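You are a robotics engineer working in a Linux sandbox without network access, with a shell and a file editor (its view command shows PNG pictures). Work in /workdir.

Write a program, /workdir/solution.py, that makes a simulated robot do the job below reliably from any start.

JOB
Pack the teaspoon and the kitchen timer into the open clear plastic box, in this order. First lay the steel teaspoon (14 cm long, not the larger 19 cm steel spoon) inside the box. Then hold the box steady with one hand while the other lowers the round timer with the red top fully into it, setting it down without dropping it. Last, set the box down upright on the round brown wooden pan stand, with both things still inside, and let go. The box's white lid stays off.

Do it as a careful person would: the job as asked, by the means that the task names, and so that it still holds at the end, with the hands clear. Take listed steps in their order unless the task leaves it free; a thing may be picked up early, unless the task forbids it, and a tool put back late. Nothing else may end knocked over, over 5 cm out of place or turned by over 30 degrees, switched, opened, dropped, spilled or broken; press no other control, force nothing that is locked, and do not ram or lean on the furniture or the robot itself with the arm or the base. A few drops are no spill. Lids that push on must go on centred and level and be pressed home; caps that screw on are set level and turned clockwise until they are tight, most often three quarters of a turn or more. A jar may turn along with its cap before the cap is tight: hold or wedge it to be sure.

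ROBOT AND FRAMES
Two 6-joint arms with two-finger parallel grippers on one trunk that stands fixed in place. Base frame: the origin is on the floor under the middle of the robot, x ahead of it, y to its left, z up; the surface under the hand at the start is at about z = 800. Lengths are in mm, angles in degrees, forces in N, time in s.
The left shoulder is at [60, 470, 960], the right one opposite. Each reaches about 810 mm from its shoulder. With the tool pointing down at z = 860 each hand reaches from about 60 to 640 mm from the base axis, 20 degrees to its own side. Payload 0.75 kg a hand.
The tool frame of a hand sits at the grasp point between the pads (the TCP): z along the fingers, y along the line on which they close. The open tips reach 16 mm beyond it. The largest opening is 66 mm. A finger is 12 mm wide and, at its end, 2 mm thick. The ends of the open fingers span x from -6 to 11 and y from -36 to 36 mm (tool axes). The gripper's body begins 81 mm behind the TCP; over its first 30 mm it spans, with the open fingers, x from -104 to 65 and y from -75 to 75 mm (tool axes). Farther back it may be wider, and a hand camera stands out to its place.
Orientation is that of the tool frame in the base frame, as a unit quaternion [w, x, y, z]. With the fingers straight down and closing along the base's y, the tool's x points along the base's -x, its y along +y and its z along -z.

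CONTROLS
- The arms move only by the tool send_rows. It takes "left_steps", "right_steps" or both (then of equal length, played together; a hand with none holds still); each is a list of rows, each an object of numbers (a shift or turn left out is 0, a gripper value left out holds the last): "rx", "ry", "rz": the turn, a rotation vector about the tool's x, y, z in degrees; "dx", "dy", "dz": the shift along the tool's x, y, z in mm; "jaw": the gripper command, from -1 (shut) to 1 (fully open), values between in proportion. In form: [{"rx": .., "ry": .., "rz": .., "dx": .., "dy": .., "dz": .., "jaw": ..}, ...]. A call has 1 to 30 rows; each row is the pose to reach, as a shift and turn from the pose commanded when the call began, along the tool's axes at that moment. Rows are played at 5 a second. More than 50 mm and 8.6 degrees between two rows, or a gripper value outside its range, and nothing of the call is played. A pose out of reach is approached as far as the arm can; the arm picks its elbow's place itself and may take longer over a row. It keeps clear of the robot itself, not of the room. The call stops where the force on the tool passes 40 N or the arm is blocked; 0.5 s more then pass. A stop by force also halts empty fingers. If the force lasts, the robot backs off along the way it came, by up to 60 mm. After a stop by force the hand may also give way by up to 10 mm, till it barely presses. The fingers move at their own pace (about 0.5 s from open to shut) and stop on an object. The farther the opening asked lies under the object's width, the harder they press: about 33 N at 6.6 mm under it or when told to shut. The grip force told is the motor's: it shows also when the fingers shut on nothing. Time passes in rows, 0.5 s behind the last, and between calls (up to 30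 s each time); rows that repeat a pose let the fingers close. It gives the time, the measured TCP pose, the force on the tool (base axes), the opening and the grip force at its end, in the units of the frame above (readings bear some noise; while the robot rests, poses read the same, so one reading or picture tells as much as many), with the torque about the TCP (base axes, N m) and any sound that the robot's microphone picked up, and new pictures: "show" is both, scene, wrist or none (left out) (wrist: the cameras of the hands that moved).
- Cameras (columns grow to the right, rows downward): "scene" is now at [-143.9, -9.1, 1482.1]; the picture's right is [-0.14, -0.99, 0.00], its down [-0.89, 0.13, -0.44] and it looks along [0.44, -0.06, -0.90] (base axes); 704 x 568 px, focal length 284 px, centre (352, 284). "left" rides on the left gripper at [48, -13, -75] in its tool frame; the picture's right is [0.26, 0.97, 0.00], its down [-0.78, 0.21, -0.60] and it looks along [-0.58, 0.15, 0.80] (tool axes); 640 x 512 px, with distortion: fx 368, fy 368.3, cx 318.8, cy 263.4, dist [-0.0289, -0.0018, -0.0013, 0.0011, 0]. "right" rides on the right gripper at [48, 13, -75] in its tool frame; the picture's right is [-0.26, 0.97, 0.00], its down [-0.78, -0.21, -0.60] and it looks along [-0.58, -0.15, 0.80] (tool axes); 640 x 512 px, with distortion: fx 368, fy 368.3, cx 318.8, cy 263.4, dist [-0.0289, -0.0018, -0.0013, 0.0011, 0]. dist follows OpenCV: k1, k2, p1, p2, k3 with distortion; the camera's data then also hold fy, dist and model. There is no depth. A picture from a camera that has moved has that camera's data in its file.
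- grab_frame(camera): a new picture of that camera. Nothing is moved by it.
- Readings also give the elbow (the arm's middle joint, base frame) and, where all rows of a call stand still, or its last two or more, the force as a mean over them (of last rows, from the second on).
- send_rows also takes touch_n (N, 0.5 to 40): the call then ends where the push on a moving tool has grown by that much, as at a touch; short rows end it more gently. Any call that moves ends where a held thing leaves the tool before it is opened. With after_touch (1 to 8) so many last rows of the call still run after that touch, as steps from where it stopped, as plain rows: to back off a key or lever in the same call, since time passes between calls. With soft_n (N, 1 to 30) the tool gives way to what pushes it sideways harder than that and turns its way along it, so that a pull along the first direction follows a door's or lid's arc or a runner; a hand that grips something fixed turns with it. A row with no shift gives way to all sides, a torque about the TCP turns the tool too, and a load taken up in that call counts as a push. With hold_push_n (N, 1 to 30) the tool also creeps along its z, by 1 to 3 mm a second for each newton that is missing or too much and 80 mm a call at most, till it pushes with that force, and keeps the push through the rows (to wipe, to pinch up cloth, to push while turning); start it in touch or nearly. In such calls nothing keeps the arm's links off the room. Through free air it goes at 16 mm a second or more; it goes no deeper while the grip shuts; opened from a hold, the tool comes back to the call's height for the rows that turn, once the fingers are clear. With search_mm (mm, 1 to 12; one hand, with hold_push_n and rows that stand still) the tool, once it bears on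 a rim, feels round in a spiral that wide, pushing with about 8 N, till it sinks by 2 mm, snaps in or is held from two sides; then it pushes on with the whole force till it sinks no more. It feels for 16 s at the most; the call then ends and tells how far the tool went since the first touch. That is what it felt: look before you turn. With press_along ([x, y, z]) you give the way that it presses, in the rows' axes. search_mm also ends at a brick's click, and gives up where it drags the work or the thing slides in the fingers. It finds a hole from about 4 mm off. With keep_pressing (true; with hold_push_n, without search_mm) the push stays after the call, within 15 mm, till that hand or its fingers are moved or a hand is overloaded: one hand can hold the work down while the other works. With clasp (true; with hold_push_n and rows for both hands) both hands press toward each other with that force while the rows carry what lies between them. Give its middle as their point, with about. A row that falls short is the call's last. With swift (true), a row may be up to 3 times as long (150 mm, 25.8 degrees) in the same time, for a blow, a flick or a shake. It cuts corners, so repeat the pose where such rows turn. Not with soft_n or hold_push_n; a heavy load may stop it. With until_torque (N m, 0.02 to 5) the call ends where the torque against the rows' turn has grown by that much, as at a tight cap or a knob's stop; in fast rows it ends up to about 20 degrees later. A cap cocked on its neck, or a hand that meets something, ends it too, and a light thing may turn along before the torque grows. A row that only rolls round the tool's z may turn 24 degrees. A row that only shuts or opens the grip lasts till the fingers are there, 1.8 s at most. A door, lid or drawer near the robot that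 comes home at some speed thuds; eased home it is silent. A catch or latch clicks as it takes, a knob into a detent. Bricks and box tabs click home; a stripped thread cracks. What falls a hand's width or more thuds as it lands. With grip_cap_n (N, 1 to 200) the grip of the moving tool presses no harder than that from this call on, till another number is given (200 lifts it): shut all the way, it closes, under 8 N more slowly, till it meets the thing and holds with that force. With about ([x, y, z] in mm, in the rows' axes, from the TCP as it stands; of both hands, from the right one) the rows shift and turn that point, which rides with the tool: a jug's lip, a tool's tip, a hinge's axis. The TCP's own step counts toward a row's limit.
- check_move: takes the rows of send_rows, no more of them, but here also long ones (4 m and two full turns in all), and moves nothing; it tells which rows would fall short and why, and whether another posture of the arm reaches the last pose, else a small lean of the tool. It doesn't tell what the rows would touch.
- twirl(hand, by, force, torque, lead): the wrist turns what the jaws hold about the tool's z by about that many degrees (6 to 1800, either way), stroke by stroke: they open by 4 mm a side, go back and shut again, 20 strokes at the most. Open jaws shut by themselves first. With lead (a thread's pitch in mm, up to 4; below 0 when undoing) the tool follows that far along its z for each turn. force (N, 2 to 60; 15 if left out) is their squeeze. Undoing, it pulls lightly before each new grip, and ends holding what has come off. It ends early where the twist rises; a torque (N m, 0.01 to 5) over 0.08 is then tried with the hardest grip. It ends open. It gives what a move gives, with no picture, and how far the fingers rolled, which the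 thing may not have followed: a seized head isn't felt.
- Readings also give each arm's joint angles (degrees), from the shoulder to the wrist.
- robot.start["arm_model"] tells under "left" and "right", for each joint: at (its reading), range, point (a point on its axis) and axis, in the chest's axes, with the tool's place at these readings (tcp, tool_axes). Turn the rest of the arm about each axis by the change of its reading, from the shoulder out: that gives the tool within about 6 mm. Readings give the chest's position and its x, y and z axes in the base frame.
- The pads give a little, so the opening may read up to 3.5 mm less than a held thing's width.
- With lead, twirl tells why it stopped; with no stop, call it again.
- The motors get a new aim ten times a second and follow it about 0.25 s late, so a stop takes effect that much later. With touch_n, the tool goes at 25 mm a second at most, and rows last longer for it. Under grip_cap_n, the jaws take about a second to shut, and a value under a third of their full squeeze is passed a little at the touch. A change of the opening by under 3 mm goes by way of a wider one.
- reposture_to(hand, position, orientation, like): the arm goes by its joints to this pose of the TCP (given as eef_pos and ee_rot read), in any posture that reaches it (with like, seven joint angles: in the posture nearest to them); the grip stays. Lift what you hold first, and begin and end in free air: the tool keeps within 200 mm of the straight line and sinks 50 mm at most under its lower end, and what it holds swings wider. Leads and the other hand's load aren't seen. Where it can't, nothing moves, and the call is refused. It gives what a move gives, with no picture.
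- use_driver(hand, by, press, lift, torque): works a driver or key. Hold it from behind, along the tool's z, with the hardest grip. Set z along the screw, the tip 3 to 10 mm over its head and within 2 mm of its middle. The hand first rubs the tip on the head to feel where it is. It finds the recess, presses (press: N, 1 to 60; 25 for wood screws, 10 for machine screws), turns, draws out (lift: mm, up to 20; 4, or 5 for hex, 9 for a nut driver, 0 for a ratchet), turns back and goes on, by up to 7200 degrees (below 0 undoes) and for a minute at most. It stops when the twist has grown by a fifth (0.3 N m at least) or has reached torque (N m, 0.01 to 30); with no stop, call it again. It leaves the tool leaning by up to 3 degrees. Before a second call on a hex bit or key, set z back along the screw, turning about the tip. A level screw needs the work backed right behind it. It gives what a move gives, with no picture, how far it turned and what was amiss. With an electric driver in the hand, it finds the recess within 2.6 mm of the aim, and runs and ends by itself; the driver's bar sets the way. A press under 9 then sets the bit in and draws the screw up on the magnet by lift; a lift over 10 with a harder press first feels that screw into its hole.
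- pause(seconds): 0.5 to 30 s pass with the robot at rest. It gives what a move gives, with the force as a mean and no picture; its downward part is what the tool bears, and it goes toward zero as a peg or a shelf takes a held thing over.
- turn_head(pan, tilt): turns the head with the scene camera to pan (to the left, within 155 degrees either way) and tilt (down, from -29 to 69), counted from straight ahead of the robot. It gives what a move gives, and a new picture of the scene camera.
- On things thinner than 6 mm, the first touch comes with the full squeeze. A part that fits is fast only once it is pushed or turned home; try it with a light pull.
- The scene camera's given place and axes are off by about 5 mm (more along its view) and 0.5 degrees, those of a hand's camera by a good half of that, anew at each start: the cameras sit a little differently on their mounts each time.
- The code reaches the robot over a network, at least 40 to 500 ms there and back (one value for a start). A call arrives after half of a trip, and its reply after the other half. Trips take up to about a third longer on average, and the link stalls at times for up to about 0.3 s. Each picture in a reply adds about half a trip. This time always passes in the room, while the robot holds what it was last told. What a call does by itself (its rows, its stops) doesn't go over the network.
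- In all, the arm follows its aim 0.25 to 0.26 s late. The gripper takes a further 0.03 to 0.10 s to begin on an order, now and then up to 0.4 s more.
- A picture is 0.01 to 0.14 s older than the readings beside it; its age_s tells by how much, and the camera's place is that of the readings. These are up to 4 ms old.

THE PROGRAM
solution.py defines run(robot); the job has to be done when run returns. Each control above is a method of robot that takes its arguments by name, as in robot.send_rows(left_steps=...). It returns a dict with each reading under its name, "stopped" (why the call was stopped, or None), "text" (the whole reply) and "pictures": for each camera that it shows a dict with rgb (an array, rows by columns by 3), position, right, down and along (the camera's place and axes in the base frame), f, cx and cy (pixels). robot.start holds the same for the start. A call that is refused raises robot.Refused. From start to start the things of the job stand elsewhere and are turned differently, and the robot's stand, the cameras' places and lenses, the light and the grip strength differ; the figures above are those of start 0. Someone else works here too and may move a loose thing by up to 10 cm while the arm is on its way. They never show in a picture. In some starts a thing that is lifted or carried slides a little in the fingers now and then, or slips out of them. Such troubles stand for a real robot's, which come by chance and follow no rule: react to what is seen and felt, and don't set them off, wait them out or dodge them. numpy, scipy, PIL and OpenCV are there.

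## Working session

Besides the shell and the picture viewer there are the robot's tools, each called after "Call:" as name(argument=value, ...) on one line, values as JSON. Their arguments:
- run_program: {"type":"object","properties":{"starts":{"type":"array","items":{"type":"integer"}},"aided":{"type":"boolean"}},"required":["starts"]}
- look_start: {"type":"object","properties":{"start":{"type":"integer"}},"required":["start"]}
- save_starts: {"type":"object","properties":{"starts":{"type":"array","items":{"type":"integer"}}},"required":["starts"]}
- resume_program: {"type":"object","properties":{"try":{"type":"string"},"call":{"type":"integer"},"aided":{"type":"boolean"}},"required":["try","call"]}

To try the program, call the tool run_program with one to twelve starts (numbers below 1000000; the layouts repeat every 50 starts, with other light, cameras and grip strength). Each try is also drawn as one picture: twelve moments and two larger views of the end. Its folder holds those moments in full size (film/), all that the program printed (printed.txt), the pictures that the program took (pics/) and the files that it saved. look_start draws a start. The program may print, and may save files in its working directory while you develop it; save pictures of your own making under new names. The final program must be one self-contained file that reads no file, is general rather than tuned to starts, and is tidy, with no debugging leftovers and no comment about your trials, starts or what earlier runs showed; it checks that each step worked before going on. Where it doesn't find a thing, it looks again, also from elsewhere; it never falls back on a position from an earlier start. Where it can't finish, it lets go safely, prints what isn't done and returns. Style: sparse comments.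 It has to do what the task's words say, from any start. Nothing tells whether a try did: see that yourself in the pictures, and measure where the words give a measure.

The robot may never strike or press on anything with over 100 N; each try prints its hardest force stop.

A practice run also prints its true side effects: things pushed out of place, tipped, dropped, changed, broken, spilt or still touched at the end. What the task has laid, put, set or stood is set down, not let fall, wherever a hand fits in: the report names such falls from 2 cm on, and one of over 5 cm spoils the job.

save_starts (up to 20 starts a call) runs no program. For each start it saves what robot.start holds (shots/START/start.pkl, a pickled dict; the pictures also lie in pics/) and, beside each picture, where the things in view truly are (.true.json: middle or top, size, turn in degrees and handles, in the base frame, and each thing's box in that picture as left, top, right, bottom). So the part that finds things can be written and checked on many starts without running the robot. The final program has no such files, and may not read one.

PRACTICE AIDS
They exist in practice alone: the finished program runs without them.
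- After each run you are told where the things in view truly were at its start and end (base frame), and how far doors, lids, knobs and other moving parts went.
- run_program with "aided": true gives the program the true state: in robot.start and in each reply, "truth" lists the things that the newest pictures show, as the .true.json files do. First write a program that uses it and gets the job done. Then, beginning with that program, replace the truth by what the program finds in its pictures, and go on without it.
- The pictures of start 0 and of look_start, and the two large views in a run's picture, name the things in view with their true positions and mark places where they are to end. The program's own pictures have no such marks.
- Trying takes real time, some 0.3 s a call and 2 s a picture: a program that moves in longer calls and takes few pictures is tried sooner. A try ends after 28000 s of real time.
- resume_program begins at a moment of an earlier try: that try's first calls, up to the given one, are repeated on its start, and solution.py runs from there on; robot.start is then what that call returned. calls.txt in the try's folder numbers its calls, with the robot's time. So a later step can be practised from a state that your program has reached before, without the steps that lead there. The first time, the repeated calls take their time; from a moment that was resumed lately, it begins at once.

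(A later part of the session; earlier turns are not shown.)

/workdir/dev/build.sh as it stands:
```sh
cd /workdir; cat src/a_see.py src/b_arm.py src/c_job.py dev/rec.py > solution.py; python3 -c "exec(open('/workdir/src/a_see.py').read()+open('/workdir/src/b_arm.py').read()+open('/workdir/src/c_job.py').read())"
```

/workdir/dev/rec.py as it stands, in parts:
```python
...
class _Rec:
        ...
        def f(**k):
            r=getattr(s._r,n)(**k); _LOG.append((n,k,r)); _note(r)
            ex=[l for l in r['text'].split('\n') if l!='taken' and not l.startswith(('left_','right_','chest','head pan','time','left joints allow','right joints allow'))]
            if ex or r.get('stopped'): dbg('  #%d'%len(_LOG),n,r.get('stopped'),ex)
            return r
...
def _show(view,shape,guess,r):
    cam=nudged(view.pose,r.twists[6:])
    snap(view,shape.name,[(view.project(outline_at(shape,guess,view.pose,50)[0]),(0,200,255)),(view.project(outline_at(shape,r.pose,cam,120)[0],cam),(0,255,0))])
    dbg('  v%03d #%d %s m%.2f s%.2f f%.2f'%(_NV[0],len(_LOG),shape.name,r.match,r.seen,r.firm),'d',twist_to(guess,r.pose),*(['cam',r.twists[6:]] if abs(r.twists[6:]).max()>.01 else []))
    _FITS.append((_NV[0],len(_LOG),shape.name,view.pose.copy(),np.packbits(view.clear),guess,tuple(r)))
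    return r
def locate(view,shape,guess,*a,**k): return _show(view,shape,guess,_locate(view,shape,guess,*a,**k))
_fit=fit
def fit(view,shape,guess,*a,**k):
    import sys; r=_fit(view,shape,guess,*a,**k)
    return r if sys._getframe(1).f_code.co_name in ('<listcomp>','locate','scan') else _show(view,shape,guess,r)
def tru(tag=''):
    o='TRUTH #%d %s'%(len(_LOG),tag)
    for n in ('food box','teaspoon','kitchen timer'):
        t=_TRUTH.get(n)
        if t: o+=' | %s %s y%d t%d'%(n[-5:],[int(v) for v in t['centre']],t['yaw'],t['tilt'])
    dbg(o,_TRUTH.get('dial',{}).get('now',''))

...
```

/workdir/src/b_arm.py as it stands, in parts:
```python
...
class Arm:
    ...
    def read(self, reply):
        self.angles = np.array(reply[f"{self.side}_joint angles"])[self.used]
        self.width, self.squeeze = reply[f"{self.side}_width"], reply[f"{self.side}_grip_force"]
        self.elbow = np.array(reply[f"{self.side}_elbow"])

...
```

Call:
run_program(starts=[127,123,136,120,183,138], aided=true)

```text
start 127: the program ran to its end; ended at 185 s after 116 calls; force stops 0; side effects: none; picture: runs/023_start127/film.png
truly, at the start (base frame, mm): teaspoon middle [356.0, 77.0, 807.0], turned -152.0 degrees; food box middle [391.0, -87.0, 830.0], turned -48.0 degrees; kitchen timer middle [412.0, -290.0, 817.0], turned -144.0 degrees; wooden pan stand middle [336.0, 220.0, 807.0], turned 179.0 degrees; dial middle [412.0, -290.0, 848.0], turned to 0.0 degrees (shut 0.0, open 355.0); banana slice middle [592.0, 13.0, 818.0], turned -84.0 degrees; banana slice middle [602.0, 47.0, 818.0], turned 30.0 degrees; banana slice middle [593.0, 11.0, 809.0], turned -76.0 degrees; banana slice middle [602.0, 47.0, 809.0], turned 21.0 degrees; banana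 slice middle [596.0, -32.0, 818.0], turned -41.0 degrees; banana slice middle [596.0, -31.0, 809.0], turned -35.0 degrees; black grape middle [587.0, 220.0, 812.0], turned -111.0 degrees; green grape middle [599.0, 198.0, 812.0], turned 82.0 degrees; green grape middle [582.0, 243.0, 812.0], turned -24.0 degrees; banana slice middle [627.0, -7.0, 816.0], turned -34.0 degrees; black grape middle [616.0, 182.0, 812.0], turned 69.0 degrees
truly, at the end (base frame, mm): teaspoon middle [331.0, 216.0, 824.0], turned 74.0 degrees; food box middle [332.0, 214.0, 843.0], turned -95.0 degrees; kitchen timer middle [332.0, 190.0, 841.0], turned -140.0 degrees; wooden pan stand middle [336.0, 220.0, 806.0], turned 179.0 degrees; dial middle [336.0, 184.0, 870.0], turned to -0.0 degrees (shut 0.0, open 355.0); lid middle [400.0, 499.0, 813.0], turned -90.0 degrees; green grape middle [582.0, 243.0, 812.0], turned -24.0 degrees; black grape middle [587.0, 220.0, 812.0], turned -111.0 degrees; orange segment middle [604.0, 262.0, 811.0], turned 95.0 degrees; left burner knob middle [579.0, -547.0, 856.0], turned to 0.0 degrees (shut 0.0, open 140.0); green grape middle [599.0, 198.0, 812.0], turned 82.0 degrees; apple wedge middle [634.0, 276.0, 813.0], turned -82.0 degrees; orange segment middle [615.0, 213.0, 812.0], turned 141.0 degrees; black grape middle [616.0, 182.0, 812.0], turned 69.0 degrees; green grape middle [639.0, 228.0, 812.0], turned -51.0 degrees; round cake mould middle [645.0, -235.0, 829.0], turned -90.0 degrees
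truly, parts that move: dial turns from 0 (shut) to 355 (open) degrees: 0 at the start, 0 to 0.1 on the way, -0 at the end; kitchen scale tare button slides from 0 (shut) to 2 (open) mm: -0 at the start, -0 to -0 on the way, -0 at the end; left burner knob turns from 0 (shut) to 140 (open) degrees: 0 at the start, 0 to 0 on the way, 0 at the end; top drawer slides from 0 (shut) to 665 (open) mm: 0 at the start, 0 to 0 on the way, 0 at the end
The box stands on the pan stand with the teaspoon and the timer in it.

start 123: the program ran to its end; ended at 204 s after 130 calls; force stops 0; side effects: none; picture: runs/023_start123/film.png
truly, at the start (base frame, mm): teaspoon middle [375.0, -7.0, 807.0], turned -10.0 degrees; food box middle [442.0, -126.0, 830.0], turned 25.0 degrees; kitchen timer middle [400.0, -318.0, 817.0], turned 55.0 degrees; wooden pan stand middle [380.0, 261.0, 807.0], turned -180.0 degrees; dial middle [400.0, -318.0, 848.0], turned to 0.0 degrees (shut 0.0, open 355.0); black grape middle [587.0, 170.0, 812.0], turned -111.0 degrees; green grape middle [582.0, 193.0, 812.0], turned -24.0 degrees; green grape middle [599.0, 148.0, 812.0], turned 82.0 degrees; black grape middle [616.0, 132.0, 812.0], turned 69.0 degrees; orange segment middle [615.0, 163.0, 812.0], turned 141.0 degrees; banana slice middle [602.0, -3.0, 818.0], turned 30.0 degrees; orange segment middle [604.0, 212.0, 811.0], turned 95.0 degrees; banana slice middle [592.0, -37.0, 818.0], turned -84.0 degrees; banana slice middle [602.0, -3.0, 809.0], turned 21.0 degrees; banana slice middle [593.0, -39.0, 809.0], turned -76.0 degrees; banana slice middle [596.0, -82.0, 818.0], turned -41.0 degrees
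truly, at the end (base frame, mm): teaspoon middle [376.0, 262.0, 824.0], turned 71.0 degrees; food box middle [378.0, 260.0, 843.0], turned 81.0 degrees; kitchen timer middle [378.0, 239.0, 841.0], turned 54.0 degrees; wooden pan stand middle [380.0, 261.0, 806.0], turned -180.0 degrees; dial middle [381.0, 232.0, 871.0], turned to 0.0 degrees (shut 0.0, open 355.0); lid middle [400.0, 449.0, 813.0], turned -90.0 degrees; green grape middle [582.0, 193.0, 812.0], turned -24.0 degrees; orange segment middle [604.0, 212.0, 811.0], turned 95.0 degrees; black grape middle [587.0, 170.0, 812.0], turned -111.0 degrees; round cake mould middle [645.0, -285.0, 829.0], turned -90.0 degrees; green grape middle [640.0, 259.0, 812.0], turned -23.0 degrees; apple wedge middle [634.0, 226.0, 813.0], turned -82.0 degrees; left burner knob middle [579.0, -597.0, 856.0], turned to 0.0 degrees (shut 0.0, open 140.0); green grape middle [599.0, 148.0, 812.0], turned 82.0 degrees; orange segment middle [615.0, 163.0, 812.0], turned 141.0 degrees; green grape middle [639.0, 178.0, 812.0], turned -51.0 degrees
truly, parts that move: dial turns from 0 (shut) to 355 (open) degrees: 0 at the start, 0 to 0.1 on the way, 0 at the end; left burner knob turns from 0 (shut) to 140 (open) degrees: 0 at the start, 0 to 0 on the way, 0 at the end; top drawer slides from 0 (shut) to 665 (open) mm: 0 at the start, 0 to 0 on the way, 0 at the end
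Setback: the box is not where it was.
The box stands on the pan stand with the teaspoon and the timer in it.

start 136: the program ran to its end; ended at 233 s after 142 calls; force stops 0; side effects: none; picture: runs/023_start136/film.png
truly, at the start (base frame, mm): teaspoon middle [358.0, 60.0, 807.0], turned -1.0 degrees; food box middle [325.0, -80.0, 830.0], turned -20.0 degrees; kitchen timer middle [397.0, -225.0, 817.0], turned -157.0 degrees; wooden pan stand middle [386.0, 239.0, 807.0], turned 85.0 degrees; dial middle [397.0, -225.0, 848.0], turned to 0.0 degrees (shut 0.0, open 355.0); banana slice middle [552.0, 47.0, 818.0], turned 30.0 degrees; banana slice middle [542.0, 13.0, 818.0], turned -84.0 degrees; banana slice middle [552.0, 46.0, 809.0], turned 21.0 degrees; black grape middle [537.0, 220.0, 812.0], turned -111.0 degrees; green grape middle [549.0, 198.0, 812.0], turned 82.0 degrees; banana slice middle [543.0, 11.0, 809.0], turned -76.0 degrees; green grape middle [532.0, 243.0, 812.0], turned -24.0 degrees; black grape middle [566.0, 182.0, 812.0], turned 69.0 degrees; banana slice middle [546.0, -32.0, 818.0], turned -41.0 degrees; orange segment middle [565.0, 213.0, 812.0], turned 141.0 degrees; banana slice middle [577.0, -7.0, 816.0], turned -34.0 degrees
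truly, at the end (base frame, mm): teaspoon middle [389.0, 241.0, 824.0], turned 74.0 degrees; food box middle [388.0, 239.0, 843.0], turned -96.0 degrees; kitchen timer middle [388.0, 215.0, 841.0], turned -154.0 degrees; wooden pan stand middle [386.0, 239.0, 806.0], turned 85.0 degrees; dial middle [392.0, 208.0, 870.0], turned to 0.0 degrees (shut 0.0, open 355.0); lid middle [350.0, 499.0, 813.0], turned -90.0 degrees; green grape middle [532.0, 243.0, 812.0], turned -24.0 degrees; orange segment middle [554.0, 261.0, 811.0], turned 95.0 degrees; black grape middle [537.0, 220.0, 812.0], turned -111.0 degrees; left burner knob middle [529.0, -547.0, 856.0], turned to 0.0 degrees (shut 0.0, open 140.0); green grape middle [590.0, 309.0, 812.0], turned -23.0 degrees; green grape middle [549.0, 198.0, 812.0], turned 82.0 degrees; apple wedge middle [585.0, 275.0, 813.0], turned -82.0 degrees; orange segment middle [565.0, 213.0, 812.0], turned 141.0 degrees; green grape middle [589.0, 228.0, 812.0], turned -51.0 degrees; round cake mould middle [595.0, -235.0, 829.0], turned -90.0 degrees
truly, parts that move: dial turns from 0 (shut) to 355 (open) degrees: 0 at the start, 0 to 0.1 on the way, 0 at the end; kitchen scale tare button slides from 0 (shut) to 2 (open) mm: -0 at the start, -0 to -0 on the way, -0 at the end; left burner knob turns from 0 (shut) to 140 (open) degrees: 0 at the start, 0 to 0 on the way, 0 at the end; top drawer slides from 0 (shut) to 665 (open) mm: 0 at the start, 0 to 0 on the way, 0 at the end
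Setback: the teaspoon is not where it was.
The box stands on the pan stand with the teaspoon and the timer in it.

start 120: the program ran to its end; ended at 238 s after 130 calls; force stops 0; side effects: none; picture: runs/023_start120/film.png
truly, at the start (base frame, mm): teaspoon middle [266.0, 42.0, 807.0], turned -95.0 degrees; food box middle [390.0, 40.0, 830.0], turned 49.0 degrees; kitchen timer middle [373.0, -158.0, 817.0], turned 121.0 degrees; wooden pan stand middle [413.0, 233.0, 807.0], turned -4.0 degrees; dial middle [373.0, -158.0, 848.0], turned to 0.0 degrees (shut 0.0, open 355.0); black grape middle [537.0, 270.0, 812.0], turned -111.0 degrees; green grape middle [549.0, 248.0, 812.0], turned 82.0 degrees; green grape middle [532.0, 293.0, 812.0], turned -24.0 degrees; black grape middle [566.0, 232.0, 812.0], turned 69.0 degrees; banana slice middle [552.0, 97.0, 818.0], turned 30.0 degrees; orange segment middle [565.0, 263.0, 812.0], turned 141.0 degrees; banana slice middle [552.0, 97.0, 809.0], turned 21.0 degrees; banana slice middle [542.0, 63.0, 818.0], turned -84.0 degrees; orange segment middle [554.0, 312.0, 811.0], turned 95.0 degrees; green grape middle [589.0, 278.0, 812.0], turned -51.0 degrees; orange segment middle [606.0, 236.0, 811.0], turned 41.0 degrees
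truly, at the end (base frame, mm): teaspoon middle [410.0, 231.0, 824.0], turned 76.0 degrees; food box middle [411.0, 230.0, 843.0], turned 86.0 degrees; kitchen timer middle [412.0, 206.0, 841.0], turned 117.0 degrees; wooden pan stand middle [413.0, 233.0, 806.0], turned -4.0 degrees; dial middle [415.0, 200.0, 871.0], turned to 0.3 degrees (shut 0.0, open 355.0); lid middle [350.0, 549.0, 813.0], turned -90.0 degrees; left burner knob middle [529.0, -497.0, 856.0], turned to 0.0 degrees (shut 0.0, open 140.0); orange segment middle [554.0, 312.0, 811.0], turned 95.0 degrees; orange segment middle [565.0, 263.0, 812.0], turned 141.0 degrees; apple wedge middle [584.0, 326.0, 813.0], turned -82.0 degrees; steel plate of wedges and grapes middle [605.0, 290.0, 809.0], turned -90.0 degrees; orange segment middle [606.0, 236.0, 811.0], turned 41.0 degrees; apple wedge middle [629.0, 323.0, 812.0], turned -74.0 degrees; round cake mould middle [595.0, -185.0, 829.0], turned -90.0 degrees; apple wedge middle [630.0, 265.0, 814.0], turned 163.0 degrees; banana slice middle [552.0, 97.0, 818.0], turned 30.0 degrees
truly, parts that move: dial turns from 0 (shut) to 355 (open) degrees: 0 at the start, 0 to 0.4 on the way, 0.3 at the end; left burner knob turns from 0 (shut) to 140 (open) degrees: 0 at the start, 0 to 0 on the way, 0 at the end; top drawer slides from 0 (shut) to 665 (open) mm: 0 at the start, 0 to 0 on the way, 0 at the end
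The box stands on the pan stand with the teaspoon and the timer in it.

start 183: the program ran to its end; ended at 158 s after 96 calls; force stops 0; side effects: none; picture: runs/023_start183/film.png
truly, at the start (base frame, mm): teaspoon middle [256.0, 105.0, 807.0], turned -72.0 degrees; food box middle [368.0, 45.0, 830.0], turned -101.0 degrees; kitchen timer middle [310.0, -98.0, 817.0], turned 176.0 degrees; wooden pan stand middle [339.0, 347.0, 807.0], turned 91.0 degrees; dial middle [310.0, -98.0, 848.0], turned to 0.0 degrees (shut 0.0, open 355.0); banana slice middle [546.0, 18.0, 818.0], turned -41.0 degrees; banana slice middle [546.0, 19.0, 809.0], turned -35.0 degrees; banana slice middle [542.0, 63.0, 818.0], turned -84.0 degrees; banana slice middle [543.0, 61.0, 809.0], turned -76.0 degrees; green grape middle [532.0, 293.0, 812.0], turned -24.0 degrees; black grape middle [537.0, 270.0, 812.0], turned -111.0 degrees; green grape middle [549.0, 248.0, 812.0], turned 82.0 degrees; banana slice middle [552.0, 97.0, 818.0], turned 30.0 degrees; banana slice middle [577.0, 43.0, 816.0], turned -34.0 degrees; banana slice middle [552.0, 96.0, 809.0], turned 21.0 degrees; orange segment middle [554.0, 311.0, 811.0], turned 95.0 degrees
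truly, at the end (base frame, mm): teaspoon middle [332.0, 349.0, 824.0], turned 66.0 degrees; food box middle [335.0, 347.0, 843.0], turned -104.0 degrees; kitchen timer middle [332.0, 323.0, 841.0], turned 163.0 degrees; wooden pan stand middle [339.0, 347.0, 806.0], turned 91.0 degrees; dial middle [334.0, 316.0, 870.0], turned to 0.0 degrees (shut 0.0, open 355.0); lid middle [350.0, 549.0, 813.0], turned -90.0 degrees; green grape middle [532.0, 293.0, 812.0], turned -24.0 degrees; left burner knob middle [529.0, -497.0, 856.0], turned to 0.0 degrees (shut 0.0, open 140.0); black grape middle [537.0, 270.0, 812.0], turned -111.0 degrees; orange segment middle [554.0, 311.0, 811.0], turned 95.0 degrees; green grape middle [549.0, 248.0, 812.0], turned 82.0 degrees; orange segment middle [565.0, 263.0, 812.0], turned 141.0 degrees; apple wedge middle [585.0, 325.0, 813.0], turned -82.0 degrees; black grape middle [566.0, 232.0, 812.0], turned 69.0 degrees; green grape middle [589.0, 278.0, 812.0], turned -51.0 degrees; steel plate of wedges and grapes middle [605.0, 290.0, 809.0], turned -90.0 degrees
truly, parts that move: dial turns from 0 (shut) to 355 (open) degrees: 0 at the start, 0 to 0.1 on the way, 0 at the end; left burner knob turns from 0 (shut) to 140 (open) degrees: 0 at the start, 0 to 0 on the way, 0 at the end
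The box stands on the pan stand with the teaspoon and the timer in it.

start 138: the program ran to its end; ended at 224 s after 125 calls; force stops 0; side effects: none; picture: runs/023_start138/film.png
truly, at the start (base frame, mm): teaspoon middle [295.0, 50.0, 807.0], turned -32.0 degrees; food box middle [330.0, -75.0, 830.0], turned -173.0 degrees; kitchen timer middle [341.0, -211.0, 817.0], turned 101.0 degrees; wooden pan stand middle [333.0, 226.0, 807.0], turned 30.0 degrees; dial middle [341.0, -211.0, 848.0], turned to 0.0 degrees (shut 0.0, open 355.0); banana slice middle [542.0, 13.0, 818.0], turned -84.0 degrees; banana slice middle [552.0, 47.0, 818.0], turned 30.0 degrees; banana slice middle [543.0, 11.0, 809.0], turned -76.0 degrees; banana slice middle [552.0, 47.0, 809.0], turned 21.0 degrees; banana slice middle [546.0, -32.0, 818.0], turned -41.0 degrees; black grape middle [537.0, 220.0, 812.0], turned -111.0 degrees; green grape middle [549.0, 198.0, 812.0], turned 82.0 degrees; green grape middle [532.0, 243.0, 812.0], turned -24.0 degrees; black grape middle [566.0, 182.0, 812.0], turned 69.0 degrees; banana slice middle [577.0, -7.0, 816.0], turned -34.0 degrees; banana slice middle [573.0, -5.0, 808.0], turned -27.0 degrees
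truly, at the end (base frame, mm): teaspoon middle [331.0, 230.0, 824.0], turned 78.0 degrees; food box middle [327.0, 229.0, 843.0], turned -94.0 degrees; kitchen timer middle [330.0, 204.0, 841.0], turned 103.0 degrees; wooden pan stand middle [333.0, 226.0, 806.0], turned 30.0 degrees; dial middle [332.0, 199.0, 871.0], turned to -0.0 degrees (shut 0.0, open 355.0); lid middle [350.0, 499.0, 813.0], turned -90.0 degrees; green grape middle [532.0, 243.0, 812.0], turned -24.0 degrees; orange segment middle [554.0, 262.0, 811.0], turned 95.0 degrees; black grape middle [537.0, 220.0, 812.0], turned -111.0 degrees; left burner knob middle [529.0, -547.0, 856.0], turned to 0.0 degrees (shut 0.0, open 140.0); green grape middle [590.0, 309.0, 812.0], turned -23.0 degrees; green grape middle [549.0, 198.0, 812.0], turned 82.0 degrees; apple wedge middle [584.0, 276.0, 813.0], turned -82.0 degrees; orange segment middle [565.0, 213.0, 812.0], turned 141.0 degrees; green grape middle [589.0, 228.0, 812.0], turned -51.0 degrees; black grape middle [566.0, 182.0, 812.0], turned 69.0 degrees
truly, parts that move: dial turns from 0 (shut) to 355 (open) degrees: 0 at the start, 0 to 0.1 on the way, -0 at the end; left burner knob turns from 0 (shut) to 140 (open) degrees: 0 at the start, 0 to 0 on the way, 0 at the end; top drawer slides from 0 (shut) to 665 (open) mm: 0 at the start, 0 to 0 on the way, 0 at the end
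The box stands on the pan stand with the teaspoon and the timer in it.
```

```bash
cd /workdir; grep -h "spoon_in" runs/023*/log.txt | tr '\n' ' '; echo; grep -A1 SETBACK runs/023*/log.txt | cut -c1-190 | head; python3 dev/sp.py runs/023_* | cut -c1-160 | head; grep -E " m0\.[0-7]" runs/023*/log.txt | cut -c1-110 | head -20; cat dev/slide.py | head -40; cat dev/moved.py | head -20
```

```text
  spoon_in merit 0.60   spoon_in merit 0.58   spoon_in merit 0.47   spoon_in merit 0.49   spoon_in merit 0.52   spoon_in merit 0.65 
runs/023_start123/log.txt:SETBACK the box is not where it was
runs/023_start123/log.txt-TRUTH #26  | d box [368, -142, 830] y24 t0 | spoon [499, -184, 937] y15 t3 | timer [400, -318, 817] y55 t0 0.0
--
runs/023_start136/log.txt:SETBACK the teaspoon is not where it was
runs/023_start136/log.txt-TRUTH #43  | d box [309, -72, 830] y-95 t0 | spoon [308, 108, 807] y-2 t5 | timer [397, -225, 817] y-157 t0 0.0
023_start120 l #23 n3 w0 16 hand dy -0.1 spoon dy 0.0 yaw 0 tilt 0>1>1 w 4.8 4.8 g32
023_start123 r #21 n3 w0 16 hand dy -0.6 spoon dy 0.0 yaw -1 tilt 0>3>3 w 5.2 5.2 g21
023_start127 r #23 n4 w0 16 hand dy 0.1 spoon dy 0.9 yaw 1 tilt 0>5>5 w 4.8 4.8 g25
023_start136 l #64 n5 w0 16 hand dy -2.2 spoon dy 0.0 yaw 0 tilt 5>4>4 w 5.1 5.1 g32
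023_start138 r #26 n5 w0 16 hand dy -0.2 spoon dy -2.2 yaw 1 tilt 0>14>14 w 4.5 4.5 g33
023_start183 l #23 n3 w0 16 hand dy 0.3 spoon dy 1.0 yaw -3 tilt 0>6>5 w 5.0 5.0 g33
runs/023_start120/log.txt:  v013 #13 teaspoon m0.79 s0.56 f0.43 d [ -0.7 -11.9   0.    0.8   6.8   2.9] cam [ 
runs/023_start120/log.txt:  v014 #13 teaspoon m0.31 s1.00 f0.29 d [-3.6  3.  -0.   0.4  3.8  4.2] cam [-6.5 -0
runs/023_start120/log.txt:  v017 #13 teaspoon m0.78 s0.84 f0.36 d [ -0.7 -13.6  -0.   -0.1  -1.2  -3.7] cam [-
runs/023_start120/log.txt:  v020 #13 teaspoon m0.53 s1.00 f0.13 d [-4.3 -1.6 -0.   0.9  7.7  4.8] cam [-6.6  2
runs/023_start120/log.txt:  v026 #13 teaspoon m0.76 s1.00 f0.41 d [ 12.2 -13.   -0.    0.7   5.7   2.2] cam [-
runs/023_start120/log.txt:  v039 #30 teaspoon m0.52 s0.35 f0.15 d [-2.6 -2.   2.4  0.8 -2.8 -0.5]
runs/023_start120/log.txt:  v040 #30 teaspoon m0.52 s0.35 f0.15 d [-2.6 -8.   2.4  0.8 -2.8 -0.5]
runs/023_start120/log.txt:  v067 #89 box m0.79 s0.62 f0.58 d [-3.9 -3.  -0.   0.  -0.   0.1] cam [ 2.7 -2.2  5
runs/023_start120/log.txt:  v070 #89 box m0.79 s0.61 f0.57 d [-0.2 -6.9 -0.   0.  -0.   0.2] cam [ 2.6 -2.   5
runs/023_start120/log.txt:  v071 #89 box m0.79 s0.61 f0.57 d [-0.3 -6.9 -0.   0.  -0.  -3.7] cam [ 2.6 -2.1  5
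runs/023_start120/log.txt:  v074 #89 box m0.79 s0.62 f0.57 d [-7.5  4.9 -0.  -0.  -0.  -3.7] cam [ 2.3 -2.8  4
runs/023_start120/log.txt:  v075 #89 box m0.79 s0.61 f0.57 d [-7.6  4.5 -0.   0.  -0.  -7.7] cam [ 2.8 -2.9  4
runs/023_start120/log.txt:  v076 #89 box m0.36 s0.65 f0.35 d [-13.6  -0.8  -0.   -0.   -0.   -5.4] cam [-1.9 -
runs/023_start120/log.txt:  v077 #89 box m0.75 s0.63 f0.48 d [-19.2  -5.1  -0.   -0.   -0.  -12.1] cam [ 2.  -
runs/023_start120/log.txt:  v078 #89 box m0.55 s0.57 f0.32 d [-14.   -3.9  -0.   -0.   -0.   -4.4] cam [-0.2 -
runs/023_start120/log.txt:  v079 #89 box m0.39 s0.65 f0.40 d [-9.8 -8.1 -0.  -0.  -0.  -5.4] cam [-2.2 -5.   9
runs/023_start120/log.txt:  v080 #89 box m0.40 s0.65 f0.41 d [-9.7 -4.5 -0.  -0.  -0.  -9.4] cam [-2.1 -5.3  9
runs/023_start120/log.txt:  v081 #89 box m0.56 s0.62 f0.13 d [ -5.5 -15.4  -0.   -0.   -0.    0.7] cam [-3.8 -
runs/023_start120/log.txt:  v082 #89 box m0.77 s0.62 f0.54 d [-22.4   2.8  -0.   -0.   -0.  -11.1] cam [ 1.3 -
runs/023_start120/log.txt:  v083 #89 box m0.35 s0.65 f0.36 d [-18.    4.2  -0.   -0.   -0.   -6.3] cam [ 1.2 -
import pickle,sys,numpy as np
from scipy.spatial.transform import Rotation as R
for d in sys.argv[1:]:
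    st,L=pickle.load(open(d+'/log.pkl','rb')); last={}; out=[]
    for i,(n,k,r) in enumerate(L,1):
        if 'left_eef_pos' not in r: continue
        T={t['name']:t for t in r.get('truth') or []}
        for s in ('left','right'):
            if r[s+'_grip_force']<15 or r[s+'_width']<1: last.pop(s,None); continue
            q=r[s+'_ee_rot']; M=R.from_quat(np.r_[q[1:],q[0]]).as_matrix(); p=np.array(r[s+'_eef_pos'])
            nm=last[s][0] if s in last else 'kitchen timer' if r[s+'_width']>40 else 'teaspoon' if p[2]<838 else 'food box'
            if nm not in T: continue
            c=M.T@(np.array(T[nm]['centre'])-p)
            if s in last and np.linalg.norm(c-last[s][1])>2.2+.02*np.linalg.norm(p-last[s][2])+.2*np.degrees(R.from_matrix(M@last[s][3].T).magnitude()): out.append('#%d %s %s t%d'%(i,nm[-5:],(c-last[s][1]).round(),T[nm]['tilt']))
            last[s]=(nm,c,p,M)
    print(d[5:],*out)
import pickle,sys,re,numpy as np
for d in sys.argv[1:]:
    try: st,L=pickle.load(open(d+'/log.pkl','rb'))
    except Exception: continue
    txt=open(d+'/log.txt').read(); ph=[(int(c),n) for n,c in re.findall(r'== (\w+) #(\d+)',txt)]
    last={t['name']:t for t in st['truth']}; o=[]; held=-99
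    for i,(n,k,r) in enumerate(L,1):
        for t in r.get('truth') or []:
            nm=t['name']
            if nm not in ('wooden pan stand','lid'): continue
            if nm in last and np.linalg.norm(np.subtract(t['centre'],last[nm]['centre']))>4: o.append('#%d %s %s %s'%(i,[p[1] for p in ph if p[0]<i][-1:],nm,np.subtract(t['centre'],last[nm]['centre'])))
            last[nm]=t
    if o: print(d[5:],*o)
```

```bash
cd /workdir; python3 - <<'E'
s=open('dev/rec.py').read()
a=s.index("_fit=fit\n"); b=s.index("def tru(")
s=s[:a]+'''_best=best_of
def best_of(fits):
    import sys; r=_best(fits); f=sys._getframe(1)
    if f.f_code.co_name=='spot': l=f.f_locals; _show(l['view'],l['shape'],l['self'].found[l['shape']],r)
    return r
'''+s[b:]
open('dev/rec.py','w').write(s)
E
sh dev/build.sh; python3 dev/slide.py runs/02[23]* | cut -c1-200
```

```text
022_start109
022_start111
022_start114
022_start119 #135 d box [-1. -3.  3.] t1
022_start127
022_start133
022_start134
022_start135 #139 d box [-1. -3.  2.] t1
023_start120
023_start123 #118 d box [-3. -7.  3.] t2 #119 d box [10.  9. -5.] t1
023_start127
023_start136
023_start138
023_start183
```

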